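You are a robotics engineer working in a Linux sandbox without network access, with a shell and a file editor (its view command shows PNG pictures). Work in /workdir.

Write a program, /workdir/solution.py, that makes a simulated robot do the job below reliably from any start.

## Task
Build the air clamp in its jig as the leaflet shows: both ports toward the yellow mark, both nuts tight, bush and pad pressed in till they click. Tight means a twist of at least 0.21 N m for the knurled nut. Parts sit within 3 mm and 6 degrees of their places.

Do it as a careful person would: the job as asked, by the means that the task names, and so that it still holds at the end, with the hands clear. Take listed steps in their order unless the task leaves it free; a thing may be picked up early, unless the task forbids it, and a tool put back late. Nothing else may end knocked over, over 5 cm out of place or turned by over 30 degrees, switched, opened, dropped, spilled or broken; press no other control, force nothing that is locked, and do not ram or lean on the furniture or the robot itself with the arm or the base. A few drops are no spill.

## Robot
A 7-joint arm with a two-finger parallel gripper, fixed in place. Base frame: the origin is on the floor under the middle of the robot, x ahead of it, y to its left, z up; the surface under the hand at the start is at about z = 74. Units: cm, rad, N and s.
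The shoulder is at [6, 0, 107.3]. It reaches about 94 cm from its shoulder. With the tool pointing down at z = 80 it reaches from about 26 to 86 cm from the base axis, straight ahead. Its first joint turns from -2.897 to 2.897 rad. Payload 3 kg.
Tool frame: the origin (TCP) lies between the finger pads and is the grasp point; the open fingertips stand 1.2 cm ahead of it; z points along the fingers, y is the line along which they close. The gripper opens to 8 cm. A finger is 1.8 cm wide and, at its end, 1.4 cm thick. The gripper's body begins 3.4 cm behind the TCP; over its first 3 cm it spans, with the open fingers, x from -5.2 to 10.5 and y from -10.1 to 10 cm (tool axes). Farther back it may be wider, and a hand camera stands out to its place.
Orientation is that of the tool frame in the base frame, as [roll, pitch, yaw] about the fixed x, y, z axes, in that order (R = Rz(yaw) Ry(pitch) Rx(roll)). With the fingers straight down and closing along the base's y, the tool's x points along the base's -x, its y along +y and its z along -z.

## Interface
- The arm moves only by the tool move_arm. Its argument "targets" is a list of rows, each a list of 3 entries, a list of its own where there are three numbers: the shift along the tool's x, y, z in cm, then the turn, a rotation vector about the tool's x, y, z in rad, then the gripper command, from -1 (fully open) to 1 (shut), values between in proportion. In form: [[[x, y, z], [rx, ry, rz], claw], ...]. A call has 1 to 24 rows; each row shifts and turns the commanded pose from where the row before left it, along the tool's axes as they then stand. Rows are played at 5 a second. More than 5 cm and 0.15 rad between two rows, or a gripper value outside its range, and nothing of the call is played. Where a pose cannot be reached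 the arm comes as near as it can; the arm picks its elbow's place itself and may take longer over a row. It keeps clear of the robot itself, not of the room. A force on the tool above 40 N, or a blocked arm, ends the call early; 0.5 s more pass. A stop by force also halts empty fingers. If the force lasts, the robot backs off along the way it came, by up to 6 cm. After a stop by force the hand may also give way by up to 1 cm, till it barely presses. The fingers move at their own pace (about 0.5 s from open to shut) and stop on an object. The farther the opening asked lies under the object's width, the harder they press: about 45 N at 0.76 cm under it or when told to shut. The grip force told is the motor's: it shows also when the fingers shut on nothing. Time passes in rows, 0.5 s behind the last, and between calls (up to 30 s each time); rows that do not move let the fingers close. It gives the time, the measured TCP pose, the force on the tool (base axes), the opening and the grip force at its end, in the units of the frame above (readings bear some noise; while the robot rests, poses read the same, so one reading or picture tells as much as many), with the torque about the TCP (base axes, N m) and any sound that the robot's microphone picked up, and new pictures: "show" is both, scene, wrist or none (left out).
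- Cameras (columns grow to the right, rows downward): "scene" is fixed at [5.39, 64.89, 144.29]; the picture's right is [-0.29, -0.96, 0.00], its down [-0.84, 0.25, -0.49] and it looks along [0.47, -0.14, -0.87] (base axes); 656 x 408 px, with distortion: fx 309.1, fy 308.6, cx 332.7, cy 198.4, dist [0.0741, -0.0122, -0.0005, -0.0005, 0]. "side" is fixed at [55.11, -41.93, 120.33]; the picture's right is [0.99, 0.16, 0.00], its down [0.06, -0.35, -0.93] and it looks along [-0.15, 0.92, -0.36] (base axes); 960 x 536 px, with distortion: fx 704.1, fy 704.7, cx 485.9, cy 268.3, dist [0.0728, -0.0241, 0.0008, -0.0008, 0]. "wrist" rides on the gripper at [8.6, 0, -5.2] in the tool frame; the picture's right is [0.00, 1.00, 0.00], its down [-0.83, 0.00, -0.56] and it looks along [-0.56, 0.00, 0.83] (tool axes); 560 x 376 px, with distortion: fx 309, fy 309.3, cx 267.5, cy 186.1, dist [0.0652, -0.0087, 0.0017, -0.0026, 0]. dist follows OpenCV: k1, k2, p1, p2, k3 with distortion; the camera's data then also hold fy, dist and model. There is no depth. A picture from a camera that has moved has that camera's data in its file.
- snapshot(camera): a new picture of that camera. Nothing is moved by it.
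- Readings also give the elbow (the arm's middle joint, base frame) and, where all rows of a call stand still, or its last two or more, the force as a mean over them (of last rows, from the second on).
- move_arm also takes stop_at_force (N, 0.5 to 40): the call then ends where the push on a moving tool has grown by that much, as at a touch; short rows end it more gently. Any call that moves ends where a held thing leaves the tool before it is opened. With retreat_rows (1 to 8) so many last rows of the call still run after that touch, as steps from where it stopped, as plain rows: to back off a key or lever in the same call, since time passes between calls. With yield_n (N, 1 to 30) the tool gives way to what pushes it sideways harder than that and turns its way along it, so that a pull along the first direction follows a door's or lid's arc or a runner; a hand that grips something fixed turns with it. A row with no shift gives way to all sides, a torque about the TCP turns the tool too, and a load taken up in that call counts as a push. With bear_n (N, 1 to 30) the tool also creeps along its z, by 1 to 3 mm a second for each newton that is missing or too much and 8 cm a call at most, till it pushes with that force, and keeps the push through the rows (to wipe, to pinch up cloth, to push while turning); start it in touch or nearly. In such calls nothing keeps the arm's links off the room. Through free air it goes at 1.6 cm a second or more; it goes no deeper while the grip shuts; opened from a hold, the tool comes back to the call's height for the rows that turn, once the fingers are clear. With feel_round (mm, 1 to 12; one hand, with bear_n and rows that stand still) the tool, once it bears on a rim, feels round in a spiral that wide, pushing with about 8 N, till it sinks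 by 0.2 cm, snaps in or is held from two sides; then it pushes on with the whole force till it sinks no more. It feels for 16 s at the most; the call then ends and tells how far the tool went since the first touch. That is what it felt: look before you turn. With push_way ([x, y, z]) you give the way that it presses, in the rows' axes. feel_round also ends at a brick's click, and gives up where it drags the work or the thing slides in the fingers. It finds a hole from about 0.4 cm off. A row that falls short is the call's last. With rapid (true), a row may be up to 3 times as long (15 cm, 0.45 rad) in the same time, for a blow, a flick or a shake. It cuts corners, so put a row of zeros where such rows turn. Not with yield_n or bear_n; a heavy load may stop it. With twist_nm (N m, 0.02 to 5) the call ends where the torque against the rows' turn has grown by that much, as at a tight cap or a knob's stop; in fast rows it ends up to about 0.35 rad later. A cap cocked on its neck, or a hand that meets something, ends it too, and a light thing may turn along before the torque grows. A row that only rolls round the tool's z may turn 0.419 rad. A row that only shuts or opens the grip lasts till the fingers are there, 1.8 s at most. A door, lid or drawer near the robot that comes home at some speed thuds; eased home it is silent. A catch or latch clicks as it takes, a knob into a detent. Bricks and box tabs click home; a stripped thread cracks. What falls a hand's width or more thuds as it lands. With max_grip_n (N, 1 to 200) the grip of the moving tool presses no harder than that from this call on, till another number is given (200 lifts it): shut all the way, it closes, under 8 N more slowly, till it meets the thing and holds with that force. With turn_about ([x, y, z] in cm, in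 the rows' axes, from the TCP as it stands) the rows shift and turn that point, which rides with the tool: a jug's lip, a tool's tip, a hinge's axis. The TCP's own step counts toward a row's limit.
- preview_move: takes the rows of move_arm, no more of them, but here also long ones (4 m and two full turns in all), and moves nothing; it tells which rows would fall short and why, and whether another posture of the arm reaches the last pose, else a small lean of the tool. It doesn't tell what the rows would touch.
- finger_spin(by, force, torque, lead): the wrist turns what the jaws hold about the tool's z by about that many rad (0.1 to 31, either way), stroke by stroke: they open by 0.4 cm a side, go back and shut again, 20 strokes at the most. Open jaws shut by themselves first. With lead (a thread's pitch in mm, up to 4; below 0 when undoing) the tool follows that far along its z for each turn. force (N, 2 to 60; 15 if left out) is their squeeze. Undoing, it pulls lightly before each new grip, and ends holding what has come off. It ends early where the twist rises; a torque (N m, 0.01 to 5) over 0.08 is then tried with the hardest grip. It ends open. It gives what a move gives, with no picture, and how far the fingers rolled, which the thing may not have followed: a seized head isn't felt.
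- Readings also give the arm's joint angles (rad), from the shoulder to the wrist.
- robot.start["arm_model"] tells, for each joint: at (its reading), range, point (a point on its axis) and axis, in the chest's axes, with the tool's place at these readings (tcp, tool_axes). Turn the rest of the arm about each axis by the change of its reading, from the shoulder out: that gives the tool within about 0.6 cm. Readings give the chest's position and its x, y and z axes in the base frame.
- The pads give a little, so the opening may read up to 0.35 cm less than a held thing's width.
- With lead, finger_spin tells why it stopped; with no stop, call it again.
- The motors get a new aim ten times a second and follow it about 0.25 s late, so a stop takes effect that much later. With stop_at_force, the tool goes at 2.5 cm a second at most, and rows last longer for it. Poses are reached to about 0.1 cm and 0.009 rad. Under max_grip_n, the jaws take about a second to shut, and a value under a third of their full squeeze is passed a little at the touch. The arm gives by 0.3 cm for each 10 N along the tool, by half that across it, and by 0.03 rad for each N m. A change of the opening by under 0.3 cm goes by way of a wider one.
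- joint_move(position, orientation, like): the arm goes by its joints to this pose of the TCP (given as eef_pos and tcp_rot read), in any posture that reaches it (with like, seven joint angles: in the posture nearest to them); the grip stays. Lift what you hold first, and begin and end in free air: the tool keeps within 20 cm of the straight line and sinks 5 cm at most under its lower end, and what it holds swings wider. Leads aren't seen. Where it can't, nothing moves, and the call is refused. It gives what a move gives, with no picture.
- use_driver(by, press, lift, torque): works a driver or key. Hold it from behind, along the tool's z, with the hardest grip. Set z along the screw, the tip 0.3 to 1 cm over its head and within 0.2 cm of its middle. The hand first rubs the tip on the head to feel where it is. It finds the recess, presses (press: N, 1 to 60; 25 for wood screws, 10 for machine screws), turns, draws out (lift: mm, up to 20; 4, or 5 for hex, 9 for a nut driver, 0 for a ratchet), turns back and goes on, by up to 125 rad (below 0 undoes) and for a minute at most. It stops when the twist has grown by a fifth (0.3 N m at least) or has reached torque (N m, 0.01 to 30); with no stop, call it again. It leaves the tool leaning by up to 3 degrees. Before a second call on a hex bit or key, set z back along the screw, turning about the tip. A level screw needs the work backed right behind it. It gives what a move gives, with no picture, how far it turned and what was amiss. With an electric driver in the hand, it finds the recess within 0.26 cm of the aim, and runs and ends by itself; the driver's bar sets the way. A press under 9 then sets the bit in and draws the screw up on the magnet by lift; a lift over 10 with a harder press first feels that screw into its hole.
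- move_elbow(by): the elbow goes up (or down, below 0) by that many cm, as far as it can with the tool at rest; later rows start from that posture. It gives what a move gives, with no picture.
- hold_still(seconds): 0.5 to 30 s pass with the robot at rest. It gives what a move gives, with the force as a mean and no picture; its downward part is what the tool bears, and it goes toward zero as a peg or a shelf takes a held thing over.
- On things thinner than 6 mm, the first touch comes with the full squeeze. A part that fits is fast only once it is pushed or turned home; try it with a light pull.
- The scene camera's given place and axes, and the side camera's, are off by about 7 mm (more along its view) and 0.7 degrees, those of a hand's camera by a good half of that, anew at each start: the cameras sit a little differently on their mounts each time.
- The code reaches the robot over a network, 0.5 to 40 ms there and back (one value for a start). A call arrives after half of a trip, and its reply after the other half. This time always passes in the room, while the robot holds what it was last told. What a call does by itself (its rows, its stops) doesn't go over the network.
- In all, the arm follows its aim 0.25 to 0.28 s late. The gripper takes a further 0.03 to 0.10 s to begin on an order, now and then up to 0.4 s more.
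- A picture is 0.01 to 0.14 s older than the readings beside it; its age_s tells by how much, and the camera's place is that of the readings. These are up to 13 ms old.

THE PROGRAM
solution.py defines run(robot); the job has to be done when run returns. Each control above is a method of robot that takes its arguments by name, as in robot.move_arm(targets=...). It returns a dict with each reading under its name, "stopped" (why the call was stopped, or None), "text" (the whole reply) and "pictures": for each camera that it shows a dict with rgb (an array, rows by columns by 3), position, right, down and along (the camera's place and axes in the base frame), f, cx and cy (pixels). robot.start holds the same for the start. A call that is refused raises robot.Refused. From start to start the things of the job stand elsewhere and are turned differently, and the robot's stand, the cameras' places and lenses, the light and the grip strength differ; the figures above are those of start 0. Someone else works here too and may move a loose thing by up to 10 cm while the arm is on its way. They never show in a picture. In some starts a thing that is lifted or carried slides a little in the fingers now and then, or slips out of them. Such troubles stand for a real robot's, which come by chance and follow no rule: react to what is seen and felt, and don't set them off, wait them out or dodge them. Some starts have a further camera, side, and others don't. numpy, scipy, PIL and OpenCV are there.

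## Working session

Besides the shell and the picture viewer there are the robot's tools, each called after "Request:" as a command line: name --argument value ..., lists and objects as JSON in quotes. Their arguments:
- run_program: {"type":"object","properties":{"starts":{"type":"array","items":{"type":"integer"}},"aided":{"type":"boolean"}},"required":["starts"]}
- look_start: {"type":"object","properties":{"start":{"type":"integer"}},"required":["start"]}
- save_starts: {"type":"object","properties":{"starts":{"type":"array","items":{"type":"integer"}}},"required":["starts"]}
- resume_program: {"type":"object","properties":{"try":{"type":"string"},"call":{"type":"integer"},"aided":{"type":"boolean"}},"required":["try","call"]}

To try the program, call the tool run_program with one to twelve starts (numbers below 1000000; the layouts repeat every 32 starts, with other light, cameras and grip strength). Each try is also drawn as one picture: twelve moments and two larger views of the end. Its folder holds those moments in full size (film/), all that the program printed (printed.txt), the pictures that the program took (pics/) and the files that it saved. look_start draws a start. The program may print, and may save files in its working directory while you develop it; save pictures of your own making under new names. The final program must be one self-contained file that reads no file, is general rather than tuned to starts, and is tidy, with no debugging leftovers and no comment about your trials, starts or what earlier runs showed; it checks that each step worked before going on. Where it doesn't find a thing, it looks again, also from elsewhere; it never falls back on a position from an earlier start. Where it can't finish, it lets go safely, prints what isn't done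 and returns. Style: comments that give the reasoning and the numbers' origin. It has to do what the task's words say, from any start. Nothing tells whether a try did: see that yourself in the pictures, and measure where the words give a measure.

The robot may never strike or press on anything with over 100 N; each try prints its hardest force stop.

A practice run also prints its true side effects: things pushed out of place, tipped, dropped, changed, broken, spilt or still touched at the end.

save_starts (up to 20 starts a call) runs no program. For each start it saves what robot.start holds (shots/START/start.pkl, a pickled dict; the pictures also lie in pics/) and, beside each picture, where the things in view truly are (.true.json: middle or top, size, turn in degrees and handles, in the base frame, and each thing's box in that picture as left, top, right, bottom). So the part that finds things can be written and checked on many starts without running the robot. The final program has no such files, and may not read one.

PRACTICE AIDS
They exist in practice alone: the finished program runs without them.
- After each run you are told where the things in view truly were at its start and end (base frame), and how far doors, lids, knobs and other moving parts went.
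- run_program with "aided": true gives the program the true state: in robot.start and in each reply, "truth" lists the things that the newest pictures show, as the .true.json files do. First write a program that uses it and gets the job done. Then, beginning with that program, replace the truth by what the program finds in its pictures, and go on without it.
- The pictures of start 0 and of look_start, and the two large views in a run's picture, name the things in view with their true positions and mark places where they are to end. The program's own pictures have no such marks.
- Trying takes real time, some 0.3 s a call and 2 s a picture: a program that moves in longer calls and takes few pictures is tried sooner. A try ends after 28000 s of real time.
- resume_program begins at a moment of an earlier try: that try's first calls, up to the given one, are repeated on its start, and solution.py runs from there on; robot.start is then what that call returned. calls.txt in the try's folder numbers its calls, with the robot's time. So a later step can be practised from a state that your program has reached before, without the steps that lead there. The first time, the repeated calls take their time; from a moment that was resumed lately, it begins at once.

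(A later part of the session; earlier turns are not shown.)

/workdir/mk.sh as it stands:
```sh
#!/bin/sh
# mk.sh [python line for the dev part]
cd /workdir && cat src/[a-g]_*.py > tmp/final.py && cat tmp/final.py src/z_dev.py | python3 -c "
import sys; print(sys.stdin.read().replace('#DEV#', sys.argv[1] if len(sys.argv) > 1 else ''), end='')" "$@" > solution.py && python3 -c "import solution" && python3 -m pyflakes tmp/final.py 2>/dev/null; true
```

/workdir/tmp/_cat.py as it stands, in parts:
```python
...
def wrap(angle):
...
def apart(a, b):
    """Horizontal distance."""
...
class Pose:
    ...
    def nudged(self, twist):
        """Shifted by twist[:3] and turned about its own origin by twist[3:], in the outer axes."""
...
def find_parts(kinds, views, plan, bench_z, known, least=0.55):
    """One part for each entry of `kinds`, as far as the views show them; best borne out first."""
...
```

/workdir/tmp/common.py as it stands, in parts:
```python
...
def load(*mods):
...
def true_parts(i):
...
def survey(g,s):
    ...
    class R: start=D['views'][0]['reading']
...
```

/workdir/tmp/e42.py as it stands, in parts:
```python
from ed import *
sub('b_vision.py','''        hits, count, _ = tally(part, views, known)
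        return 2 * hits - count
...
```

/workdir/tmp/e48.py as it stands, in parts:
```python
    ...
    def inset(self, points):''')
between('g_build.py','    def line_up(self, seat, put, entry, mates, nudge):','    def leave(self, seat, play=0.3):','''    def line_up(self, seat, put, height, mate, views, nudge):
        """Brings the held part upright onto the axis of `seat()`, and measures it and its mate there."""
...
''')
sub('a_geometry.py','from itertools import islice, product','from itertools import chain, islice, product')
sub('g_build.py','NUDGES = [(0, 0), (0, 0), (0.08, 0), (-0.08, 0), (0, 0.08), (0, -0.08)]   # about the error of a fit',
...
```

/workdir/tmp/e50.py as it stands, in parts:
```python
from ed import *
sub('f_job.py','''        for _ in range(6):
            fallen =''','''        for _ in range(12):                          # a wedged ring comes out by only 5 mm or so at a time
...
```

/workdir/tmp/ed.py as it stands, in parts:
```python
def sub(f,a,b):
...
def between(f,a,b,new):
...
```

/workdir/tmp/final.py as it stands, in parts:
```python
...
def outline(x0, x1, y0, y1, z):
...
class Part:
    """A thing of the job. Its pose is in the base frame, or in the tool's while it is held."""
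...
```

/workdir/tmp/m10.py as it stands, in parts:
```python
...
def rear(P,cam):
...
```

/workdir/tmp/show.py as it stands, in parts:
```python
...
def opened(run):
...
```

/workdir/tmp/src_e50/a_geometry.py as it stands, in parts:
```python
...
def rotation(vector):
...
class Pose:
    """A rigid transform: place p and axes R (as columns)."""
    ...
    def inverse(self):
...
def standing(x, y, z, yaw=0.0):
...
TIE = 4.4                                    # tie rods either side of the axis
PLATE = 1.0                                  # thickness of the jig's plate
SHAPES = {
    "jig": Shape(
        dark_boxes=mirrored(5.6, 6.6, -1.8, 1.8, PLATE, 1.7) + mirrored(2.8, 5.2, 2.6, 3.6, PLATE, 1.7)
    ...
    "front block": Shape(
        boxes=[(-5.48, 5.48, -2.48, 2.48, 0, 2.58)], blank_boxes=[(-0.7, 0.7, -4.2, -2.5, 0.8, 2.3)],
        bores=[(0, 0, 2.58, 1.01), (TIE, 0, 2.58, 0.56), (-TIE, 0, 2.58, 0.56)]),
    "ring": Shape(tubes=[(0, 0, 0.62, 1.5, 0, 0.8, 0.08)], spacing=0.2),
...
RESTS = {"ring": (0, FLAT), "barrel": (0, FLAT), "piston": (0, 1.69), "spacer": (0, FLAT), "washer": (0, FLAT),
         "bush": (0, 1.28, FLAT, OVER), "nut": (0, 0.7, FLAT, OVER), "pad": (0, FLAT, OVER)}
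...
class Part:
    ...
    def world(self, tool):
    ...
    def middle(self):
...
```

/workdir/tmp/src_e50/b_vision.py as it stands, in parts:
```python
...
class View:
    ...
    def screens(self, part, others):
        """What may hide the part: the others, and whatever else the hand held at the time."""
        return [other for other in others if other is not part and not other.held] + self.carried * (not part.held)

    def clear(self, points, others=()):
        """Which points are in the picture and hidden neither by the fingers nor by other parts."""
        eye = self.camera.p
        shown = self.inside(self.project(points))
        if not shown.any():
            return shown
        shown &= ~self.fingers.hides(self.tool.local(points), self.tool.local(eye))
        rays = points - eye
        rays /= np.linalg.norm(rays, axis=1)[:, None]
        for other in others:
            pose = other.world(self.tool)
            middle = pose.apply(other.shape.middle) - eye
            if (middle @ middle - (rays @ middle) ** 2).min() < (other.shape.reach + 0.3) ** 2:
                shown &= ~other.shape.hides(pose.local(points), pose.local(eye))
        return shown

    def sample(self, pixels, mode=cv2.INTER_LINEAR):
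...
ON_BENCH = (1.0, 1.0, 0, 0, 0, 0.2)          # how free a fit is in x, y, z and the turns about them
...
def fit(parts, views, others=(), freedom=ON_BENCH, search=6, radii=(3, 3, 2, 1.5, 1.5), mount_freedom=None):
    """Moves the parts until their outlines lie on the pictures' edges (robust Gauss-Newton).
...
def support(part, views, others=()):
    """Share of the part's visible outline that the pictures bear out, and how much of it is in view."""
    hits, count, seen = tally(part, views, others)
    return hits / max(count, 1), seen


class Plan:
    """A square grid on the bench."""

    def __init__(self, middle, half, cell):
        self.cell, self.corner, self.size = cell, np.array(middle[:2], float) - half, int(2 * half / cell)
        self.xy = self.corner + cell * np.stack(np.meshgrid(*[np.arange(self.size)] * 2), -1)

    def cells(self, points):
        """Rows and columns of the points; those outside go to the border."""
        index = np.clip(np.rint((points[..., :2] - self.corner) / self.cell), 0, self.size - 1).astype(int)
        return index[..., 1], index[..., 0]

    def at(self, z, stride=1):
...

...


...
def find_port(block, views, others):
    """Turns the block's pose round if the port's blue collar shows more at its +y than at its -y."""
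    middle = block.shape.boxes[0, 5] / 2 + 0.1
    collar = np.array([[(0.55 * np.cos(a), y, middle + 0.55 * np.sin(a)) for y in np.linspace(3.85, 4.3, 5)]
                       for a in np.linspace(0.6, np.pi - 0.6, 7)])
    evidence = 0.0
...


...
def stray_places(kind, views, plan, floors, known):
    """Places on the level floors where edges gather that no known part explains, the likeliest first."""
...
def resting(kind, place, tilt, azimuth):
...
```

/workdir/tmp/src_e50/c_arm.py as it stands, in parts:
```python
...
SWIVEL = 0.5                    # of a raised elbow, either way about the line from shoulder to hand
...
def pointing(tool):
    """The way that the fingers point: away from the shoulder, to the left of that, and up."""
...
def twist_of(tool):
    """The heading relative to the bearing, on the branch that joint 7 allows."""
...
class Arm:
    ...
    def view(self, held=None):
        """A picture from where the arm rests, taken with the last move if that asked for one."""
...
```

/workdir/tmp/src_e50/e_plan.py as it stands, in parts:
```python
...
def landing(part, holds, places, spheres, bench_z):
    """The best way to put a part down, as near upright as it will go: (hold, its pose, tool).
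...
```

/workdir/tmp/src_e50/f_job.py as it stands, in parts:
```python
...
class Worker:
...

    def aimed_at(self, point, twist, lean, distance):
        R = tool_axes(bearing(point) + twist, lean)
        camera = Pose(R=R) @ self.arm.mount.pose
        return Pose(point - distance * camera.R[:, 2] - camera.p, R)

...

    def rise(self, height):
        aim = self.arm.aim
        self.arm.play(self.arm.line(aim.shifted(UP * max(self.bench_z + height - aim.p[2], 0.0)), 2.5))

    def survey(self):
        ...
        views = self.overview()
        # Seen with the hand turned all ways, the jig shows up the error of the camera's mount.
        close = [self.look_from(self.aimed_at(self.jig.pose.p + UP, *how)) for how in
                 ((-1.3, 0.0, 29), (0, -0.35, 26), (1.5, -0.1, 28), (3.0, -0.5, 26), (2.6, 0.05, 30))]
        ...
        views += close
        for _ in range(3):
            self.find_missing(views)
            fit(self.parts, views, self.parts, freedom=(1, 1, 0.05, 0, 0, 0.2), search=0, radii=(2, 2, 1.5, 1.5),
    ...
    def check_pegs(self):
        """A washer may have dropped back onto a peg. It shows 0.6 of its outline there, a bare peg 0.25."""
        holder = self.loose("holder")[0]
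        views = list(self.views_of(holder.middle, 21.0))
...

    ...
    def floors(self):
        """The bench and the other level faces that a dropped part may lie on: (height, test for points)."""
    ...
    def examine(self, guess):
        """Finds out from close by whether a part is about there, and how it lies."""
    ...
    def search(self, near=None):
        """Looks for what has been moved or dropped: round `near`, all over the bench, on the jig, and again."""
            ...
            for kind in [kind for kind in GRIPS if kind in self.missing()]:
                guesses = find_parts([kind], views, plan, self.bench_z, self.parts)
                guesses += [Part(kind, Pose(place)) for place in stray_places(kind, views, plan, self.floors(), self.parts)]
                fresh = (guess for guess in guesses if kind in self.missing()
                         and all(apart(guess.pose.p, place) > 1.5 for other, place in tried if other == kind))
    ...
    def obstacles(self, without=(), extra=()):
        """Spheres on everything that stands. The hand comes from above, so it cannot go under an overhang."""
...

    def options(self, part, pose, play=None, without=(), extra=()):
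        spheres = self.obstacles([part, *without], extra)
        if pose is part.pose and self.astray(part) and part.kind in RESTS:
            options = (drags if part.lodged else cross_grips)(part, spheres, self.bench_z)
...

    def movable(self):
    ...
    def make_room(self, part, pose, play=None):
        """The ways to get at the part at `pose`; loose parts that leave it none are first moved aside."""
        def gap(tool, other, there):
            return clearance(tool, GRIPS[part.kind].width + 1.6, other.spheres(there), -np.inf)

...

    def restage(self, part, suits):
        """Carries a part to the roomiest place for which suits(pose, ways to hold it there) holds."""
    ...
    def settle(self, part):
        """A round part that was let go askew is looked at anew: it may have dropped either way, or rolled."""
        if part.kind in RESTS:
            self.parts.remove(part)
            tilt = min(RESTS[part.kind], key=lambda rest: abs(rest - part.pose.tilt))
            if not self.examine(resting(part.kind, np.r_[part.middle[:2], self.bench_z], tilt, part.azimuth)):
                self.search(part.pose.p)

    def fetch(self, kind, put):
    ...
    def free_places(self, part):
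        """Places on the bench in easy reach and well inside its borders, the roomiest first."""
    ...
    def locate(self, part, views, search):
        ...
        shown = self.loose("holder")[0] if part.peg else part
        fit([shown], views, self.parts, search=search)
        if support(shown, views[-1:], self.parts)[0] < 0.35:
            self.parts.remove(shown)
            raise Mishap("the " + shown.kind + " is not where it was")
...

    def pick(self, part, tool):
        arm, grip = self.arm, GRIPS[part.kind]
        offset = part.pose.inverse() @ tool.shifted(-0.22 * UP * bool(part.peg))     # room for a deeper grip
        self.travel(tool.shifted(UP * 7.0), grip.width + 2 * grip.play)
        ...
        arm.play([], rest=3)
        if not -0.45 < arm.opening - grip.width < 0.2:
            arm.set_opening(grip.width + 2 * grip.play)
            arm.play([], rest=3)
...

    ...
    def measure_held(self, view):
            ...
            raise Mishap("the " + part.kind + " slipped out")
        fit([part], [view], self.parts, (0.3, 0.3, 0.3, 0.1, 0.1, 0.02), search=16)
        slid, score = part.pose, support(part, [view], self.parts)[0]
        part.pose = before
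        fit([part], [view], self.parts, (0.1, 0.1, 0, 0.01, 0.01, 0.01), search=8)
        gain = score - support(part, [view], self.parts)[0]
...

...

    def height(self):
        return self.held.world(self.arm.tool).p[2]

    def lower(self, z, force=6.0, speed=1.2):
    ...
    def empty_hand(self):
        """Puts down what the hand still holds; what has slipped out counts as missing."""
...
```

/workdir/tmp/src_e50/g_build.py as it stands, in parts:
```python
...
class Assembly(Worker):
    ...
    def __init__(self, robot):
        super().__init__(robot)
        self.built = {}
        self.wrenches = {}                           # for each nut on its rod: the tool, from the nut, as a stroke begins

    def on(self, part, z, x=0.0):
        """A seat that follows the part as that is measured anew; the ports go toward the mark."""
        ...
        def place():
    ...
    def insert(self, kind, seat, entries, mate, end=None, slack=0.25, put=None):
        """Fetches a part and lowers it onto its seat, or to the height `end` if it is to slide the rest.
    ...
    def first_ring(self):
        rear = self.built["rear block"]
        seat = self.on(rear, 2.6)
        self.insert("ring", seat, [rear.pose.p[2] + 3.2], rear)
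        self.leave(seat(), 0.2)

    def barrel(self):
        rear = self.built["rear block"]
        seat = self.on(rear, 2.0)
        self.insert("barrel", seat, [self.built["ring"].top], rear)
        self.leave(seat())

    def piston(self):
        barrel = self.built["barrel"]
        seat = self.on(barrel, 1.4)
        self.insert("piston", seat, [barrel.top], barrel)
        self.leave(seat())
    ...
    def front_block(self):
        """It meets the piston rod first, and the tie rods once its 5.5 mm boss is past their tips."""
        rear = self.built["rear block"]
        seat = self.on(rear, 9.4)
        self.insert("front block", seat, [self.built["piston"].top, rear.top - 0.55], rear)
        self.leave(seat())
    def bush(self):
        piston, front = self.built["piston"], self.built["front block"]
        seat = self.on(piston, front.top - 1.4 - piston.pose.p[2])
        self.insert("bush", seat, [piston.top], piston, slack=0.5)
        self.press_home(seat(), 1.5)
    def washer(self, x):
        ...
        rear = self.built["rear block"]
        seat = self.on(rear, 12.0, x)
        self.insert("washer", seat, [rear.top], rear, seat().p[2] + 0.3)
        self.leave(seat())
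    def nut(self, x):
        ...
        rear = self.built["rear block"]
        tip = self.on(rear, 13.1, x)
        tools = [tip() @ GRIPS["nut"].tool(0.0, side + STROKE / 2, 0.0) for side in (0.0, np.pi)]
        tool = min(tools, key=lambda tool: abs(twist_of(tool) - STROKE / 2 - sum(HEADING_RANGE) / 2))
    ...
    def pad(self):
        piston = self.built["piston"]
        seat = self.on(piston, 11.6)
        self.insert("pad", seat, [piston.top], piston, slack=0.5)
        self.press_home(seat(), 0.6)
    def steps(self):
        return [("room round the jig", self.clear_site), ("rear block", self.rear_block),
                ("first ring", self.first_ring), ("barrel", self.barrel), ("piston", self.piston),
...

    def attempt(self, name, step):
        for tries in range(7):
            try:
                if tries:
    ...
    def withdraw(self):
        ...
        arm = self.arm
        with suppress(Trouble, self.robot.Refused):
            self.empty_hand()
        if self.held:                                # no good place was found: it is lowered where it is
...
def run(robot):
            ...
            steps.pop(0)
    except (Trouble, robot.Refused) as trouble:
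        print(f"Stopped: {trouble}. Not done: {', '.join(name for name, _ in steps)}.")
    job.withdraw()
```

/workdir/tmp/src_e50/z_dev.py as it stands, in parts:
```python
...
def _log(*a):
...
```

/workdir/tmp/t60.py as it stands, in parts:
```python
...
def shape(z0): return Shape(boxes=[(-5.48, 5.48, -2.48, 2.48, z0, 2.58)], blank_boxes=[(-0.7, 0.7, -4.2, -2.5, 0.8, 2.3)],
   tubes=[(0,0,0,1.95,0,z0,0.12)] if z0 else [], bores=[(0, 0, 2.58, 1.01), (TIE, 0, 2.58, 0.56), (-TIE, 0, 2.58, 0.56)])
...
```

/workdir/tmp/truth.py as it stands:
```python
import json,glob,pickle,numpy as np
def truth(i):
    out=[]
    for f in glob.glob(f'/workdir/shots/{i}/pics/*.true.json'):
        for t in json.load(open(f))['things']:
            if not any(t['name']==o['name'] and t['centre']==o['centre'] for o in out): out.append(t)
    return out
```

```bash
cd /workdir/tmp; cat > e51.py <<'P'
from ed import *
sub('a_geometry.py','''        boxes=[(-5.48, 5.48, -2.48, 2.48, 0, 2.58)], blank_boxes=[(-0.7, 0.7, -4.2, -2.5, 0.8, 2.3)],
        bores=[(0, 0, 2.58, 1.01), (TIE, 0, 2.58, 0.56), (-TIE, 0, 2.58, 0.56)]),''',
'''        boxes=[(-5.48, 5.48, -2.48, 2.48, BOSS, 2.58)], blank_boxes=[(-0.7, 0.7, -4.2, -2.5, 0.8, 2.3)],
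        tubes=[(0, 0, 0, 1.95, 0, BOSS, 0.12)],
        bores=[(0, 0, 2.58, 1.01), (TIE, 0, 2.58, 0.56), (-TIE, 0, 2.58, 0.56)]),''')
sub('a_geometry.py','''PLATE = 1.0                                  # thickness of the jig's plate
''','''PLATE = 1.0                                  # thickness of the jig's plate
BOSS = 0.6                                   # how far the front block's boss reaches into the barrel
''')
sub('b_vision.py','''    middle = block.shape.boxes[0, 5] / 2 + 0.1
''','''    middle = block.shape.boxes[1, 4:].mean()
''')
sub('b_vision.py','''class Plan:
''','''def refit(part, views, others, freedom, search):
    """Fits a part that may have been disturbed, and returns its support.

    A fit finds only what is near, so a block that fits badly is tried at other turns as well.
    It may have been turned on the bench, have swivelled on its tie rod or tipped between the pads.
    """
    start, tried = part.pose, []
    pivot = Pose() if part.held else Pose(start.p)
    axes = [start.R[:, 2]] + [np.array([0.0, 1.0, 0.0])] * part.held
    for turn in [np.zeros(3)] + [0.08 * k * side * axis for k in range(1, 6) for side in (-1, 1) for axis in axes]:
        part.pose = pivot @ Pose(R=rotation(turn)) @ pivot.inverse() @ start
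        fit([part], views, others, freedom, search)
        tried.append((support(part, views, others)[0], part.pose))
        if tried[-1][0] > 0.72 or part.kind in RESTS:
            break
    score, part.pose = max(tried, key=lambda entry: entry[0])
    return score


class Plan:
''')
sub('f_job.py','''        fit([part], [view], self.parts, (0.3, 0.3, 0.3, 0.1, 0.1, 0.02), search=16)
        slid, score = part.pose, support(part, [view], self.parts)[0]
        part.pose = before
''','''        score = refit(part, [view], self.parts, (0.3, 0.3, 0.3, 0.1, 0.1, 0.05), 16)
        slid, part.pose = part.pose, before
''')
sub('f_job.py','''        fit([shown], views, self.parts, search=search)
        if support(shown, views[-1:], self.parts)[0] < 0.35:
''','''        refit(shown, views, self.parts, ON_BENCH, search)
        if support(shown, views[-1:], self.parts)[0] < (0.35 if shown.kind in RESTS else 0.55):
''')
sub('f_job.py','''        """A round part that was let go askew is looked at anew: it may have dropped either way, or rolled."""
        if part.kind in RESTS:
            self.parts.remove(part)
            tilt = min(RESTS[part.kind], key=lambda rest: abs(rest - part.pose.tilt))
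            if not self.examine(resting(part.kind, np.r_[part.middle[:2], self.bench_z], tilt, part.azimuth)):
                self.search(part.pose.p)
''','''        """Let go askew, a block drops flat. A round part is looked at anew: it may have dropped either way, or rolled."""
        if part.kind not in RESTS:
            part.pose = standing(*part.pose.p[:2], self.bench_z, part.pose.yaw)
            return
        self.parts.remove(part)
        tilt = min(RESTS[part.kind], key=lambda rest: abs(rest - part.pose.tilt))
        if not self.examine(resting(part.kind, np.r_[part.middle[:2], self.bench_z], tilt, part.azimuth)):
            self.search(part.pose.p)
''')
sub('g_build.py','''once its 5.5 mm boss is past their tips''','''once its boss is past their tips''')
sub('g_build.py','''rear.top - 0.55]''','''rear.top - BOSS]''')
P
python3 e51.py; grep -n "def fit\|fit =\|_fit\|refit" ../src/z_dev.py; cat > t61.py <<'P'
from show import *
def pr(f): return '%s yaw %.1f tilt %.1f'%(f.pose.p.round(2),np.degrees(f.world(v.tool).yaw),np.degrees(f.world(v.tool).tilt))
for run,ns in (('036_start91',[15,16,17,20,26,27,31,32,33,34,44,45,49,50]),('026_start64',[55,56,57]),('030_start60',[17]),('034_start82',[19]),('036_start89',[56,57,58,59]),('026_start70',[67,68,69])):
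    D,get=opened(run)
    for n in ns:
        v,fits,others=get(n)
        for f in fits:
            if 'block' not in f.kind or (not f.held and any(x.held for x in fits)): continue
            s0=support(f,[v],others)[0]; a=pr(f); t=time.time()
            s=refit(f,[v],others,(0.3,0.3,0.3,0.1,0.1,0.05) if f.held else ON_BENCH,16 if f.held else 10)
            print(run,n,f.kind,f.held,'%.2f -> %.2f'%(s0,s),a,'->',pr(f),'%.1fs'%(time.time()-t))
P
python3 t61.py
```

```text
60:_fit = fit
61:def fit(parts, views, others=(), *a, **k):
63:    _fit(parts, views, others, *a, **k)
036_start91 15 rear block True 0.85 -> 0.85 [-1.56 -3.97 11.62] yaw -135.9 tilt 0.7 -> [-1.57 -3.97 11.64] yaw -136.0 tilt 0.6 0.2s
036_start91 16 rear block True 0.45 -> 0.74 [-1.   -3.95 11.67] yaw -45.7 tilt 1.4 -> [-0.66 -4.04 11.72] yaw -49.2 tilt 2.9 0.2s
036_start91 17 rear block True 0.57 -> 0.75 [-0.62 -3.98 11.67] yaw -45.3 tilt 0.9 -> [-0.68 -4.05 11.75] yaw -48.7 tilt 1.1 0.3s
036_start91 20 rear block True 0.55 -> 0.75 [-0.34 -4.   11.67] yaw -45.3 tilt 0.5 -> [-0.35 -4.1  11.7 ] yaw -51.2 tilt 0.8 0.2s
036_start91 26 rear block True 0.47 -> 0.82 [-0.29 -4.1  11.63] yaw -45.0 tilt 0.2 -> [-0.31 -4.22 11.62] yaw -54.4 tilt 0.8 0.4s
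036_start91 27 rear block True 0.47 -> 0.82 [ 0.23 -4.03 11.63] yaw 125.7 tilt 2.5 -> [-0.   -4.15 12.03] yaw 118.0 tilt 2.4 0.1s
036_start91 31 rear block False 0.44 -> 0.74 [64.83 14.6  74.06] yaw 127.4 tilt 1.0 -> [64.94 14.6  74.06] yaw 117.1 tilt 1.0 0.2s
036_start91 32 rear block False 0.45 -> 0.77 [64.82 14.62 74.06] yaw 127.9 tilt 1.0 -> [64.9  14.65 74.06] yaw 116.9 tilt 1.0 0.2s
036_start91 33 rear block True 0.43 -> 0.81 [-0.05  4.34 11.59] yaw 127.9 tilt 0.4 -> [-0.05  4.32 11.66] yaw 117.0 tilt 1.4 0.5s
036_start91 34 rear block True 0.50 -> 0.76 [ 0.42  4.25 11.62] yaw -45.1 tilt 1.3 -> [ 0.34  4.26 12.1 ] yaw -55.7 tilt 2.7 0.4s
036_start91 44 rear block True 0.48 -> 0.83 [ 0.08  4.21 11.7 ] yaw -45.2 tilt 0.3 -> [-0.09  4.21 11.91] yaw -55.5 tilt 0.6 0.4s
036_start91 45 rear block True 0.49 -> 0.85 [ 0.32  4.19 11.7 ] yaw 104.4 tilt 2.3 -> [ 0.18  4.25 11.92] yaw 94.5 tilt 1.8 0.3s
036_start91 49 rear block False 0.41 -> 0.64 [65.07 14.89 74.21] yaw 105.4 tilt 2.0 -> [64.94 14.92 74.21] yaw 94.8 tilt 2.0 0.4s
036_start91 50 rear block False 0.38 -> 0.53 [65.09 14.9  74.21] yaw 105.3 tilt 2.0 -> [65.14 14.91 74.21] yaw 92.2 tilt 2.0 0.4s
026_start64 55 front block True 0.92 -> 0.90 [2.78 0.02 2.54] yaw 131.5 tilt 0.1 -> [2.78 0.03 2.55] yaw 131.5 tilt 0.3 0.0s
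026_start64 56 front block True 0.27 -> 0.83 [ 2.8  -0.05  2.55] yaw -45.2 tilt 0.3 -> [ 2.46 -0.    2.88] yaw -45.1 tilt 6.1 0.1s
026_start64 57 front block True 0.57 -> 0.83 [2.67 0.05 2.84] yaw -45.0 tilt 0.1 -> [2.4  0.02 2.91] yaw -45.0 tilt 4.6 0.1s
030_start60 17 rear block True 0.50 -> 0.85 [-0.18 -4.32 11.67] yaw -44.2 tilt 0.5 -> [-0.32 -4.32 11.72] yaw -39.7 tilt 0.5 0.1s
034_start82 19 rear block True 0.38 -> 0.57 [-0.26  4.36 11.6 ] yaw -36.0 tilt 0.8 -> [ 0.16  4.25 12.34] yaw -38.2 tilt 2.0 1.2s
036_start89 56 front block False 0.95 -> 0.99 [87.85 27.22 74.  ] yaw 40.5 tilt 0.0 -> [87.86 27.23 74.  ] yaw 40.5 tilt 0.0 0.0s
036_start89 57 front block False 0.43 -> 0.61 [87.87 27.24 74.  ] yaw 40.5 tilt 0.0 -> [88.   27.42 74.  ] yaw 40.1 tilt 0.0 0.3s
036_start89 58 front block True 0.80 -> 1.00 [-2.5   0.02  2.97] yaw 40.4 tilt 0.4 -> [-2.4   0.    2.91] yaw 40.9 tilt 0.3 0.0s
036_start89 59 front block True 1.00 -> 1.00 [-2.36 -0.    2.89] yaw -44.8 tilt 0.2 -> [-2.39  0.    2.91] yaw -44.6 tilt 0.2 0.0s
026_start70 67 front block False 0.97 -> 0.97 [81.2  35.22 74.01] yaw -171.0 tilt 0.0 -> [81.19 35.22 74.01] yaw -171.0 tilt 0.0 0.0s
026_start70 68 front block False 0.56 -> 0.68 [81.21 35.22 74.01] yaw -171.0 tilt 0.0 -> [81.43 35.24 74.01] yaw -170.5 tilt 0.0 0.3s
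026_start70 69 front block True 0.74 -> 1.00 [-2.59  0.    3.1 ] yaw -171.1 tilt 0.3 -> [-2.37  0.01  2.98] yaw -170.8 tilt 0.2 0.0s
```

```bash
cd /workdir/tmp; cat > e52.py <<'P'
from ed import *
between('b_vision.py','def refit(','class Plan:','''def refit(part, views, others, freedom, search):
    """Fits a part that may have been disturbed, and returns its support.

    A fit finds only what is near, so a block that fits badly is tried from further off as well:
    turned about its upright, and in the hand also tipped between the pads or slid along its tie rod.
    """
    def trial(guess):
        part.pose = guess
        fit([part], views, others, freedom, search)
        return support(part, views, others)[0], part.pose

    pivot, upright = Pose() if part.held else Pose(part.pose.p), part.pose.R[:, 2]
    steps = [np.r_[0, 0, 0, 0.08 * upright], np.r_[0, 0, 0, 0, 0.08, 0], np.r_[0.3 * upright, 0, 0, 0]]
    best = trial(part.pose)
    for step in (steps if part.held else steps[:1]) * 2:
        if best[0] < 0.75 and part.kind not in RESTS:
            guesses = [pivot.nudged(k * step) @ pivot.inverse() @ best[1] for k in range(-4, 5)]
            best = max(best, *map(trial, guesses), key=lambda entry: entry[0])
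    score, part.pose = best
    return score


''')
sub('f_job.py','''< (0.35 if shown.kind in RESTS else 0.55):''','''< 0.35:''')
P
python3 e52.py; python3 t61.py
```

```text
036_start91 15 rear block True 0.85 -> 0.85 [-1.56 -3.97 11.62] yaw -135.9 tilt 0.7 -> [-1.57 -3.97 11.64] yaw -136.0 tilt 0.6 0.1s
036_start91 16 rear block True 0.45 -> 0.78 [-1.   -3.95 11.67] yaw -45.7 tilt 1.4 -> [-0.64 -4.03 11.68] yaw -49.2 tilt 3.1 1.9s
036_start91 17 rear block True 0.57 -> 0.81 [-0.62 -3.98 11.67] yaw -45.3 tilt 0.9 -> [-0.67 -4.05 11.72] yaw -48.6 tilt 1.5 1.3s
036_start91 20 rear block True 0.55 -> 0.79 [-0.34 -4.   11.67] yaw -45.3 tilt 0.5 -> [-0.35 -4.1  11.71] yaw -51.4 tilt 0.9 1.4s
036_start91 26 rear block True 0.47 -> 0.78 [-0.29 -4.1  11.63] yaw -45.0 tilt 0.2 -> [-0.3  -4.22 11.65] yaw -54.4 tilt 0.8 1.8s
036_start91 27 rear block True 0.47 -> 0.82 [ 0.23 -4.03 11.63] yaw 125.7 tilt 2.5 -> [-0.   -4.15 12.03] yaw 118.0 tilt 2.5 0.8s
036_start91 31 rear block False 0.44 -> 0.77 [64.83 14.6  74.06] yaw 127.4 tilt 1.0 -> [64.94 14.61 74.06] yaw 117.0 tilt 1.0 0.8s
036_start91 32 rear block False 0.45 -> 0.79 [64.82 14.62 74.06] yaw 127.9 tilt 1.0 -> [64.91 14.63 74.06] yaw 116.9 tilt 1.0 0.5s
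036_start91 33 rear block True 0.43 -> 0.81 [-0.05  4.34 11.59] yaw 127.9 tilt 0.4 -> [-0.05  4.32 11.66] yaw 117.0 tilt 1.4 0.6s
036_start91 34 rear block True 0.50 -> 0.77 [ 0.42  4.25 11.62] yaw -45.1 tilt 1.3 -> [ 0.34  4.26 12.1 ] yaw -55.7 tilt 2.7 0.6s
036_start91 44 rear block True 0.48 -> 0.81 [ 0.08  4.21 11.7 ] yaw -45.2 tilt 0.3 -> [-0.09  4.21 11.91] yaw -55.5 tilt 0.6 0.9s
036_start91 45 rear block True 0.49 -> 0.85 [ 0.32  4.19 11.7 ] yaw 104.4 tilt 2.3 -> [ 0.18  4.25 11.92] yaw 94.5 tilt 1.8 0.8s
036_start91 49 rear block False 0.41 -> 0.66 [65.07 14.89 74.21] yaw 105.4 tilt 2.0 -> [64.94 14.92 74.21] yaw 94.8 tilt 2.0 1.1s
036_start91 50 rear block False 0.38 -> 0.52 [65.09 14.9  74.21] yaw 105.3 tilt 2.0 -> [65.13 14.97 74.21] yaw 92.7 tilt 2.0 0.9s
026_start64 55 front block True 0.92 -> 0.90 [2.78 0.02 2.54] yaw 131.5 tilt 0.1 -> [2.78 0.03 2.55] yaw 131.5 tilt 0.3 0.0s
026_start64 56 front block True 0.27 -> 0.81 [ 2.8  -0.05  2.55] yaw -45.2 tilt 0.3 -> [2.41 0.07 2.91] yaw -45.2 tilt 6.7 0.8s
026_start64 57 front block True 0.57 -> 0.74 [2.67 0.05 2.84] yaw -45.0 tilt 0.1 -> [2.52 0.17 2.86] yaw -45.6 tilt 4.6 2.4s
030_start60 17 rear block True 0.50 -> 0.85 [-0.18 -4.32 11.67] yaw -44.2 tilt 0.5 -> [-0.32 -4.32 11.72] yaw -39.7 tilt 0.5 0.1s
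034_start82 19 rear block True 0.38 -> 0.86 [-0.26  4.36 11.6 ] yaw -36.0 tilt 0.8 -> [-0.19  4.27 13.05] yaw -35.9 tilt 0.8 0.5s
036_start89 56 front block False 0.95 -> 0.99 [87.85 27.22 74.  ] yaw 40.5 tilt 0.0 -> [87.86 27.23 74.  ] yaw 40.5 tilt 0.0 0.0s
036_start89 57 front block False 0.43 -> 0.71 [87.87 27.24 74.  ] yaw 40.5 tilt 0.0 -> [88.03 27.4  74.  ] yaw 39.6 tilt 0.0 0.4s
036_start89 58 front block True 0.80 -> 1.00 [-2.5   0.02  2.97] yaw 40.4 tilt 0.4 -> [-2.4   0.    2.91] yaw 40.9 tilt 0.3 0.0s
036_start89 59 front block True 1.00 -> 1.00 [-2.36 -0.    2.89] yaw -44.8 tilt 0.2 -> [-2.39  0.    2.91] yaw -44.6 tilt 0.2 0.0s
026_start70 67 front block False 0.97 -> 0.97 [81.2  35.22 74.01] yaw -171.0 tilt 0.0 -> [81.19 35.22 74.01] yaw -171.0 tilt 0.0 0.0s
026_start70 68 front block False 0.56 -> 0.73 [81.21 35.22 74.01] yaw -171.0 tilt 0.0 -> [81.43 35.26 74.01] yaw -170.2 tilt 0.0 0.6s
026_start70 69 front block True 0.74 -> 1.00 [-2.59  0.    3.1 ] yaw -171.1 tilt 0.3 -> [-2.37  0.01  2.98] yaw -170.8 tilt 0.2 0.0s
```

```bash
cd /workdir/tmp; cat > t62.py <<'P'
from common import *
g=load('a','b','c'); globals().update(g)
for s in sorted(int(f.split('start')[1].split('/')[0]) for f in glob.glob('/workdir/runs/007_start*/log.pkl')):
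    try: views,parts=survey(g,s)
    except Exception as e: print(s,e); continue
    jig=[p for p in parts if p.kind=='jig'][0]
    found=find_parts(['rear block','front block'],views,Plan(jig.pose.p,50,0.15),74.0,[jig])
    T={k:(c,y) for k,c,y in true_parts(s)}
    print(s,' | '.join('%s d%.2f yaw %.1f sup %.2f'%(p.kind,apart(p.pose.p,T[p.kind][0]),np.degrees(wrap(p.pose.yaw-T[p.kind][1])),support(p,views,found)[0]) for p in sorted(found,key=lambda p:p.kind)))
P
time python3 t62.py
```

```text
32 front block d0.02 yaw 0.2 sup 0.80 | rear block d0.04 yaw 0.4 sup 0.82
33 front block d0.05 yaw 0.1 sup 0.87 | rear block d0.02 yaw 0.3 sup 0.90
34 front block d0.05 yaw -0.3 sup 0.81 | rear block d0.05 yaw -0.2 sup 0.87
35 front block d0.04 yaw 0.4 sup 0.82 | rear block d0.04 yaw -0.6 sup 0.87
36 front block d0.02 yaw 0.5 sup 0.88 | rear block d0.06 yaw -0.4 sup 0.91
37 front block d0.03 yaw -0.3 sup 0.85 | rear block d0.05 yaw 0.1 sup 0.90
38 front block d0.07 yaw 0.1 sup 0.85 | rear block d0.06 yaw -0.2 sup 0.90
39 front block d0.05 yaw 0.3 sup 0.86 | rear block d0.05 yaw 0.3 sup 0.89
40 front block d0.07 yaw -0.4 sup 0.84 | rear block d0.05 yaw -0.4 sup 0.86
41 front block d0.03 yaw -0.3 sup 0.84 | rear block d0.08 yaw -0.3 sup 0.84
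42 front block d0.04 yaw 0.0 sup 0.86 | rear block d0.05 yaw 0.3 sup 0.88
43 front block d0.03 yaw -0.1 sup 0.81 | rear block d0.03 yaw 0.4 sup 0.87
real	0m45.503s
user	0m44.592s
sys	0m0.840s
```

```bash
cd /workdir; ./mk.sh; awk 'length>118 {print FILENAME": "FNR": "length": "$0}' src/[a-g]_*.py; python3 -m pyflakes tmp/final.py; python3 - <<'P'
import re,ast
s=open('/workdir/tmp/final.py').read(); t=ast.parse(s)
names=set()
for n in ast.walk(t):
    if isinstance(n,(ast.FunctionDef,ast.ClassDef)): names.add(n.name)
    if isinstance(n,ast.Assign):
        for x in n.targets:
            for y in ast.walk(x):
                if isinstance(y,ast.Name) and y.id.isupper(): names.add(y.id)
                if isinstance(y,ast.Attribute): names.add(y.attr)
print([n for n in names if len(re.findall(r'\b'+n+r'\b',s))<2])
P
```

```text
src/c_arm.py: 28: 119:     swivels = np.arange(SWIVEL, -1.51 if twist_of(tool) > np.pi and pointing(tool)[0] > 0.6 else -SWIVEL - 0.01, -0.25)
src/e_plan.py: 32: 124:                 yield (lean, spot, turn) if self.turns else lean, pose @ self.tool(spot, turn, lean), cost + 0.8 * abs(lean)
src/e_plan.py: 123: 125:         gaps = [(np.hypot(*(walls[:, :3] - part.middle - k * stroke)[:, :2].T) - walls[:, 3]).min() for k in (0.2, 0.5, 1.0)]
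src/f_job.py: 185: 124:                 guesses += [Part(kind, Pose(place)) for place in stray_places(kind, views, plan, self.floors(), self.parts)]
src/f_job.py: 329: 122:         """Let go askew, a block drops flat. A round part is looked at anew: it may have dropped either way, or rolled."""
src/f_job.py: 352: 122:                 self.restage(part, lambda _, there: any(there[key][0] > put[key][0] - 0.3 for key in put if key in there))
src/f_job.py: 460: 122:             _, pose, tool = landing(part, [(0.0, part.pose)], self.free_places(part)[:12], self.obstacles(), self.bench_z)
src/g_build.py: 18: 122:         self.wrenches = {}                           # for each nut on its rod: the tool, from the nut, as a stroke begins
src/g_build.py: 200: 122:             return max((merit for merit, _ in self.options(part, pose, None, self.movable(), extra).values()), default=-1)
src/g_build.py: 277: 120:                 ("spacer", partial(self.onto_rod, "spacer", 1.6)), ("second ring", partial(self.onto_rod, "ring", 3.6)),
['__matmul__']
python3.13: No module named pyflakes
```

```bash
cd /workdir/tmp; cat > e53.py <<'P'
from ed import *
sub('c_arm.py','''    swivels = np.arange(SWIVEL, -1.51 if twist_of(tool) > np.pi and pointing(tool)[0] > 0.6 else -SWIVEL - 0.01, -0.25)
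''','''    widest = 1.5 if twist_of(tool) > np.pi and pointing(tool)[0] > 0.6 else SWIVEL
    swivels = np.arange(SWIVEL, -widest - 0.01, -0.25)
''')
sub('e_plan.py','''                yield (lean, spot, turn) if self.turns else lean, pose @ self.tool(spot, turn, lean), cost + 0.8 * abs(lean)
''','''                key = (lean, spot, turn) if self.turns else lean
                yield key, pose @ self.tool(spot, turn, lean), cost + 0.8 * abs(lean)
''')
sub('e_plan.py','''        gaps = [(np.hypot(*(walls[:, :3] - part.middle - k * stroke)[:, :2].T) - walls[:, 3]).min() for k in (0.2, 0.5, 1.0)]
''','''        places = [part.middle + share * stroke for share in (0.2, 0.5, 1.0)]
        gaps = [(np.hypot(*(walls[:, :2] - place[:2]).T) - walls[:, 3]).min() for place in places]
''')
sub('f_job.py','''                guesses = find_parts([kind], views, plan, self.bench_z, self.parts)
                guesses += [Part(kind, Pose(place)) for place in stray_places(kind, views, plan, self.floors(), self.parts)]
''','''                strays = stray_places(kind, views, plan, self.floors(), self.parts)
                guesses = find_parts([kind], views, plan, self.bench_z, self.parts)
                guesses += [Part(kind, Pose(place)) for place in strays]
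''')
sub('f_job.py','''        """Let go askew, a block drops flat. A round part is looked at anew: it may have dropped either way, or rolled."""
''','''        """Let go askew, a block drops flat. A round part may drop either way or roll, so it is looked at anew."""
''')
sub('f_job.py','''        for _ in range(3):
            takes = [''','''        def as_good(_, there):
            return any(there[key][0] > put[key][0] - 0.3 for key in put if key in there)

        for _ in range(3):
            takes = [''')
sub('f_job.py','''                self.restage(part, lambda _, there: any(there[key][0] > put[key][0] - 0.3 for key in put if key in there))
''','''                self.restage(part, as_good)
''')
sub('f_job.py','''            _, pose, tool = landing(part, [(0.0, part.pose)], self.free_places(part)[:12], self.obstacles(), self.bench_z)
''','''            places = self.free_places(part)[:12]
            _, pose, tool = landing(part, [(0.0, part.pose)], places, self.obstacles(), self.bench_z)
''')
sub('g_build.py','''        self.built = {}
        self.wrenches = {}                           # for each nut on its rod: the tool, from the nut, as a stroke begins
''','''        self.built = {}                              # the last part of each kind that was built in
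        self.wrenches = {}                           # for each nut: the tool, from the nut, as a stroke begins
''')
sub('g_build.py','''            return max((merit for merit, _ in self.options(part, pose, None, self.movable(), extra).values()), default=-1)
''','''            options = self.options(part, pose, None, self.movable(), extra)
            return max((merit for merit, _ in options.values()), default=-1)
''')
between('g_build.py','''        return [("room round the jig"''','''    def attempt(''','''        return [
            ("room round the jig", self.clear_site),
            ("rear block", self.rear_block),
            ("first ring", self.first_ring),
            ("barrel", self.barrel),
            ("piston", self.piston),
            ("spacer", partial(self.onto_rod, "spacer", 1.6)),       # on the piston's disc
            ("second ring", partial(self.onto_rod, "ring", 3.6)),    # on the 2 cm spacer
            ("front block", self.front_block),
            ("bush", self.bush),
            ("first washer", partial(self.washer, -TIE)),
            ("second washer", partial(self.washer, TIE)),
            ("first nut", partial(self.nut, -TIE)),
            ("second nut", partial(self.nut, TIE)),
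            ("tightening", self.tighten),
            ("pad", self.pad)]

''')
# numbers' origins
sub('g_build.py','''        seat = self.on(rear, 2.6)
        self.insert("ring", seat, [rear.pose.p[2] + 3.2], rear)''','''        seat = self.on(rear, 2.6)                    # on the block's boss, round the stud that ends at 3.2
        self.insert("ring", seat, [rear.pose.p[2] + 3.2], rear)''')
sub('g_build.py','''        seat = self.on(rear, 2.0)
''','''        seat = self.on(rear, 2.0)                    # on the block's body, round its boss
''')
sub('g_build.py','''        seat = self.on(barrel, 1.4)
''','''        seat = self.on(barrel, 1.4)                  # on the boss (0.6) and the ring (0.8)
''')
sub('g_build.py','''        seat = self.on(rear, 9.4)
''','''        seat = self.on(rear, 10.0 - BOSS)            # its body lies on the 8 cm barrel
''')
sub('g_build.py','''front.top - 1.4 - piston.pose.p[2])
''','''front.top - 1.4 - piston.pose.p[2])       # its 1.4 cm shank is in the block
''')
sub('g_build.py','''        seat = self.on(rear, 12.0, x)
''','''        seat = self.on(rear, 12.0, x)                # both blocks' bodies (2 each) and the barrel
''')
sub('g_build.py','''        tip = self.on(rear, 13.1, x)
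''','''        tip = self.on(rear, 13.1, x)                 # where the thread begins; the washer's top is at 12.4
''')
sub('g_build.py','''        seat = self.on(piston, 11.6)
''','''        seat = self.on(piston, 11.6)                 # its socket takes 1 cm of the rod
''')
sub('g_build.py','''    def attempt(self, name, step):
''','''    def attempt(self, name, step):
        """Does a step; after a mishap things are put in order and it is begun anew."""
''')
sub('g_build.py','''    except (Trouble, robot.Refused) as trouble:
''','''    except Exception as trouble:                     # whatever it is, the hand has to let go and stand clear
''')
sub('g_build.py','''        with suppress(Trouble, self.robot.Refused):
            self.empty_hand()''','''        with suppress(Trouble, self.robot.Refused):
            self.empty_hand()''')
sub('f_job.py','''        """A washer may have dropped back onto a peg. It shows 0.6 of its outline there, a bare peg 0.25."""
''','''        """A washer may have dropped back onto a peg. Its bore is all that a bare peg has of its outline."""
''')
sub('f_job.py','''        # Seen with the hand turned all ways, the jig shows up the error of the camera's mount.
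''','''        # Seen with the hand turned all ways, the jig shows up the error of the camera's mount,
        # which is given as about 4 mm and 0.4 degrees.
''')
sub('f_job.py','''        if not -0.45 < arm.opening - grip.width < 0.2:
''','''        if not -0.45 < arm.opening - grip.width < 0.2:           # the pads give by up to 0.35
''')
sub('f_job.py','''    def pick(self, part, tool):
''','''    def pick(self, part, tool):
        """Looks from 7 cm up and again between the open fingers; then grips, lifts and measures the hold."""
''')
sub('f_job.py','''    def height(self):
''','''    def height(self):
        """Of the held part's underside."""
''')
sub('f_job.py','''    def rise(self, height):
''','''    def rise(self, height):
        """Straight up, to at least this height over the bench."""
''')
sub('f_job.py','''    def aimed_at(self, point, twist, lean, distance):
''','''    def aimed_at(self, point, twist, lean, distance):
        """The tool pose that has the point in the middle of the picture, at this distance."""
''')
sub('f_job.py','''    def options(self, part, pose, play=None, without=(), extra=()):
''','''    def options(self, part, pose, play=None, without=(), extra=()):
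        """The ways to get at the part at `pose`, {way: (merit, tool)}, with some parts left out or added."""
''')
sub('f_job.py','''        """The ways to get at the part at `pose`; loose parts that leave it none are first moved aside."""
''','''        """As `options`; loose parts that leave the hand no way are first moved aside."""
''')
sub('b_vision.py','''    """Share of the part's visible outline that the pictures bear out, and how much of it is in view."""
''','''    """Share of the part's visible outline that the pictures bear out, and how much of it is in view.

    Glare and shadow take up to a third of a true outline, and stray edges can fake about a third;
    the thresholds on this share lie between the two.
    """
''')
P
python3 e53.py; cd ..; ./mk.sh; awk 'length>118 {print FILENAME": "FNR": "length": "$0}' src/[a-g]_*.py; grep -n "BOSS" tmp/final.py; sed -n 1,110p src/z_dev.py
```

```text
262:BOSS = 0.6                                   # how far the front block's boss reaches into the barrel
274:        boxes=[(-5.48, 5.48, -2.48, 2.48, BOSS, 2.58)], blank_boxes=[(-0.7, 0.7, -4.2, -2.5, 0.8, 2.3)],
275:        tubes=[(0, 0, 0, 1.95, 0, BOSS, 0.12)],
2090:        seat = self.on(rear, 10.0 - BOSS)            # its body lies on the 8 cm barrel
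2091:        self.insert("front block", seat, [self.built["piston"].top, rear.top - BOSS], rear)


# ---- development logging (not part of the final program)
import pickle as _pk, traceback as _tb, time as _time, os as _os, glob as _glob
np.set_printoptions(precision=2, suppress=True, linewidth=250)
_LOG = []; _VIEWS = []; _N = [0]; _JOB = []; _STATES = []
_KNOWN = ('t:', 'eef_pos', 'tcp_rot', 'ft_force', 'mean force', 'moment', 'opening', 'grasp_force', 'joint', 'elbow', 'chest')
def _log(*a):
    _LOG.append(' '.join(str(x) for x in a))
def _pp(pose):
    J = _JOB[0].jig
    q = (standing(*J.pose.p[:2], 0, J.pose.yaw).inverse() @ pose) if J else pose
    return '(%.2f %.2f %.2f | yaw %.1f tilt %.1f %.1f)' % (*q.p, np.degrees(q.yaw), *np.degrees(q.R[:2, 2]))
class _Robot:
    def __init__(self, robot):
        self._r = robot; self.start = robot.start; self.Refused = robot.Refused
    def __getattr__(self, name):
        f = getattr(self._r, name)
        def call(**k):
            r = _slip(f, k) if name == 'move_arm' and SLIPS else f(**k); _N[0] += 1
            if name in ('move_elbow', 'joint_move'): _log('   elbow', _JOB[0].arm.reading['elbow'], '->', r['elbow'], _JOB[0].arm.reading['joint angles'], '->', r['joint angles'])
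            o = {a: b for a, b in k.items() if a not in ('targets', 'like', 'position', 'orientation')}
            if 'eef_pos' in r:
                t = tool_pose(r); extra = ' | '.join(l for l in r['text'].split('\n') if l and not l.startswith(_KNOWN) and 'picture' not in l[:12])
                _log('   #%d t%.0f %s %d %s -> %s F%s %s op %.2f %s' % (_N[0], r['t'], name, len(k.get('targets', ())), o or '', _pp(t)[1:].split('|')[0], np.array(r['ft_force']).round(0), 'h%.2f Mz%.2f' % (wrap(heading_of(t.R) - _JOB[0].jig.pose.yaw), r['moment'][2]) if name != 'move_arm' or 'bear_n' in k or 'twist_nm' in k else '', r['opening'], extra), 'aim%s' % ((_JOB[0].arm.aim.p - t.p) @ _JOB[0].jig.pose.R) if _JOB[0].jig and not r['stopped'] else '')
            else:
                _log('   #%d %s' % (_N[0], name), r['text'][:300])
            return r
        return call
def _dump(j):
    idx = {id(p): k for k, p in enumerate(j.parts)}
    return dict(parts=[(p.kind, p.pose.p.copy(), p.pose.R.copy(), {a: b for a, b in vars(p).items() if a not in ('kind', 'shape', 'pose')}) for p in j.parts],
                built={k: idx.get(id(p)) for k, p in j.built.items()}, wanted=list(j.wanted), bench_z=j.bench_z, claw=j.arm.claw,
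                mount=(j.arm.mount.pose.p, j.arm.mount.pose.R), room=j.room and (j.room.z, [(b.p, b.R) for b in j.room.borders], j.room.spheres))
def _restore(j, s):
    j.parts = []
    for k, p, R, extra in s['parts']:
        j.parts.append(Part(k, Pose(p, R))); vars(j.parts[-1]).update(extra)
    j.jig = j.parts[0]; j.built = {k: j.parts[i] for k, i in s['built'].items()}; j.wanted = s['wanted']; j.bench_z = s['bench_z']
    j.held = next((p for p in j.parts if p.held), None); j.arm.claw = s['claw']; j.arm.mount.pose = Pose(*s['mount'])
    j.room = Room.__new__(Room); j.room.z = s['room'][0]; j.room.borders = [Pose(*b) for b in s['room'][1]]; j.room.spheres = s['room'][2]
def _wrap(cls, name):
    f = getattr(cls, name)
    def w(self, *a, **k):
        _log('>', name, *[x.kind if isinstance(x, Part) else ('%.2f' % x if isinstance(x, float) else x) for x in a if isinstance(x, (Part, str, float))], '@%d' % _N[0] if name == 'attempt' else '')
        if name == 'attempt': _STATES.append((a[0], _N[0], _dump(self)))
        try:
            r = f(self, *a, **k)
        except Trouble as e:
            _log('!!', name, e); raise
        h = self.held
        if name == 'examine': _log('<', name, r and (r.kind, _pp(r.pose), 'tilt %.2f az %.2f' % (r.pose.tilt, r.azimuth)), 'v%d' % (len(_VIEWS) - 1))
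        elif h or r is not None:
            _log('<', name, ('held ' + _pp(h.world(self.arm.tool))) if h else '', np.round(r, 2) if isinstance(r, float) or (isinstance(r, tuple) and isinstance(r[0], float)) else (r if isinstance(r, bool) else ''))
        return r
    setattr(cls, name, w)
for _c in (Worker, Assembly):
    for _n in [n for n in vars(_c) if n in ('attempt', 'search', 'recover', 'pick', 'line_up', 'lower', 'let_go', 'set_down', 'press_home', 'run_down', 'restage', 'tighten', 'confirm', 'overview', 'make_room', 'check_pegs', 'examine', 'stand_up', 'dislodge', 'wrench', 'empty_hand', 'withdraw')]:
        _wrap(_c, _n)
_fit = fit
def fit(parts, views, others=(), *a, **k):
    before = [p.pose for p in parts]
    _fit(parts, views, others, *a, **k)
    if _JOB and _JOB[0].room is not None and len(parts) == 1 and any(parts[0] is p for p in _JOB[0].parts):
        p = parts[0]; sc = support(p, views[-1:], others)
        _log('      fit v%d/%d %s %s d%s sup %.2f/%.2f' % (views[-1].n, len(views), p.kind, _pp(p.world(views[-1].tool)), p.pose.p - before[0].p, *sc), ('hand %s' % p.pose.p) if p.held else '')
        _VIEWS[views[-1].n]['fits'].append((p.kind, p.held, p.pose.p, p.pose.R))
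_fp = find_parts
def find_parts(kinds, *a, **k):
    r = _fp(kinds, *a, **k)
    _log('      find', kinds if len(kinds) < 5 else len(kinds), '->', [(p.kind, _pp(p.pose)) for p in r] if len(r) < 4 else len(r))
    return r
_look = Worker.look
def _lk(self):
    v = _look(self); v.n = len(_VIEWS)
    r = {k: x for k, x in self.arm.reading.items() if k != 'truth'}
    _VIEWS.append(dict(reading=r, call=_N[0], fits=[], parts=[(p.kind, p.held, p.pose.p, p.pose.R) for p in self.parts]))
    return v
Worker.look = _lk
_init = Worker.__init__
def _in(self, robot):
    _JOB[:] = [self]; _init(self, robot)
Worker.__init__ = _in
_run = run
DROPS = None
SLIPS = None; SEED = 0; _SL = dict(part=None, row=None, done=set(), rng=None)
#DEV#
def _drop(j, kind, lean, height):
    part = j.loose(kind)[0]
    if getattr(j, '_done', None) == (kind, lean, height): return
    opts = j.make_room(part, part.pose)
    _, tool = max(opts.values(), key=lambda o: o[0])
    j.pick(part, tool)
    spheres = j.obstacles()
    for up, place, tw in product((0, 1.5, 3, 4.5, 6), j.free_places(part)[3:30], (0.3, 0.0, -0.4, 0.7, 2.9)):
        pose = part.shape.laid(place + UP * (height + up), tool_axes(bearing(place) + tw, lean) @ part.pose.R)
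        t = pose @ part.pose.inverse()
        if reachable(t) and clearance(t, 8.0, spheres, j.bench_z) > 1.0: break
    else: raise Trouble('no drop pose')
    _log('   drop at', _pp(pose), 'tilt %.2f up %.1f' % (pose.tilt, up))
    j.travel(t)
    j.arm.set_opening(8.0); j.arm.play([], rest=4)
    j._done = (kind, lean, height)
    j.arm.play(j.arm.line(j.arm.aim.shifted(UP * 8.0)))
    j.parts.remove(part); j.held = None
    raise Mishap('dropped on purpose')
def _wdrop(j, n):
    rng = np.random.default_rng(int(j.jig.pose.p[0] * 1e4) + n)
    if getattr(j, '_done', None) == n:
        part = j._last = j.parts[-1]
```

```bash
cd /workdir/tmp; cat > e54.py <<'P'
from ed import *
sub('f_job.py','''Its bore is all that a bare peg has of its outline.''','''A bare peg matches only its bore, a quarter of its outline.''')
sub('z_dev.py','''            _log('!!', name, e); raise
''','''            _log('!!', name, e); raise
        except Exception:
            _log(_tb.format_exc()); raise
''')
P
python3 e54.py; cd ..; ./mk.sh; awk 'length>118 {print FILENAME": "FNR": "length": "$0}' src/[a-g]_*.py; tail -22 src/z_dev.py
```

```text
    rows = rows[:n] + [[a, b, claw] for a, b, c in (rows[n:] + [[[0, 0, 0], [0, 0, 0], 0]] * 2)[:2]]
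    rows = (rows + [[[0, 0, 0], [0, 0, 0], claw]] * 2)
    f(targets=rows[:24]); r = f(targets=[[[0, 0, 0], [0, 0, 0], claw]] * 3); r = f(targets=[[[0, 0, 0], [0, 0, 0], 1.0]] * 4)
    _log('   drop at', part.kind, _pp(part.world(tool_pose(r))), 'op %.2f' % r['opening'])
    return dict(r, stopped='the held thing left the tool (test)')
def _rplace(j, spots):
    """lets a ring go at an awkward spot of the jig"""
    k = getattr(j, '_rp', 0)
    if k >= len(spots): return
    j._rp = k + 1
    pose = j.jig.pose @ standing(*spots[k])
    for z in np.arange(0, 4, 0.4):
        put = j.options(j.loose('ring')[0], pose.shifted(UP * z), 0.3, j.movable())
        if put: break
    pose = pose.shifted(UP * z)
    put = j.make_room(j.loose('ring')[0], pose, 0.3); tool = j.fetch('ring', put)
    j.travel(j.tool_for(pose.shifted(UP * 3), tool)); j.arm.feel(j.tool_for(pose, tool), 4.0)
    part = j.held; _log('   drop at', _pp(part.world(j.arm.tool)))
    j.arm.set_opening(3.6); j.arm.play([], rest=4)
    j.parts.remove(part); j.held = None
    j.arm.play(j.arm.line(j.arm.aim.shifted(UP * 4.0)))
    raise Mishap('dropped on purpose')
```

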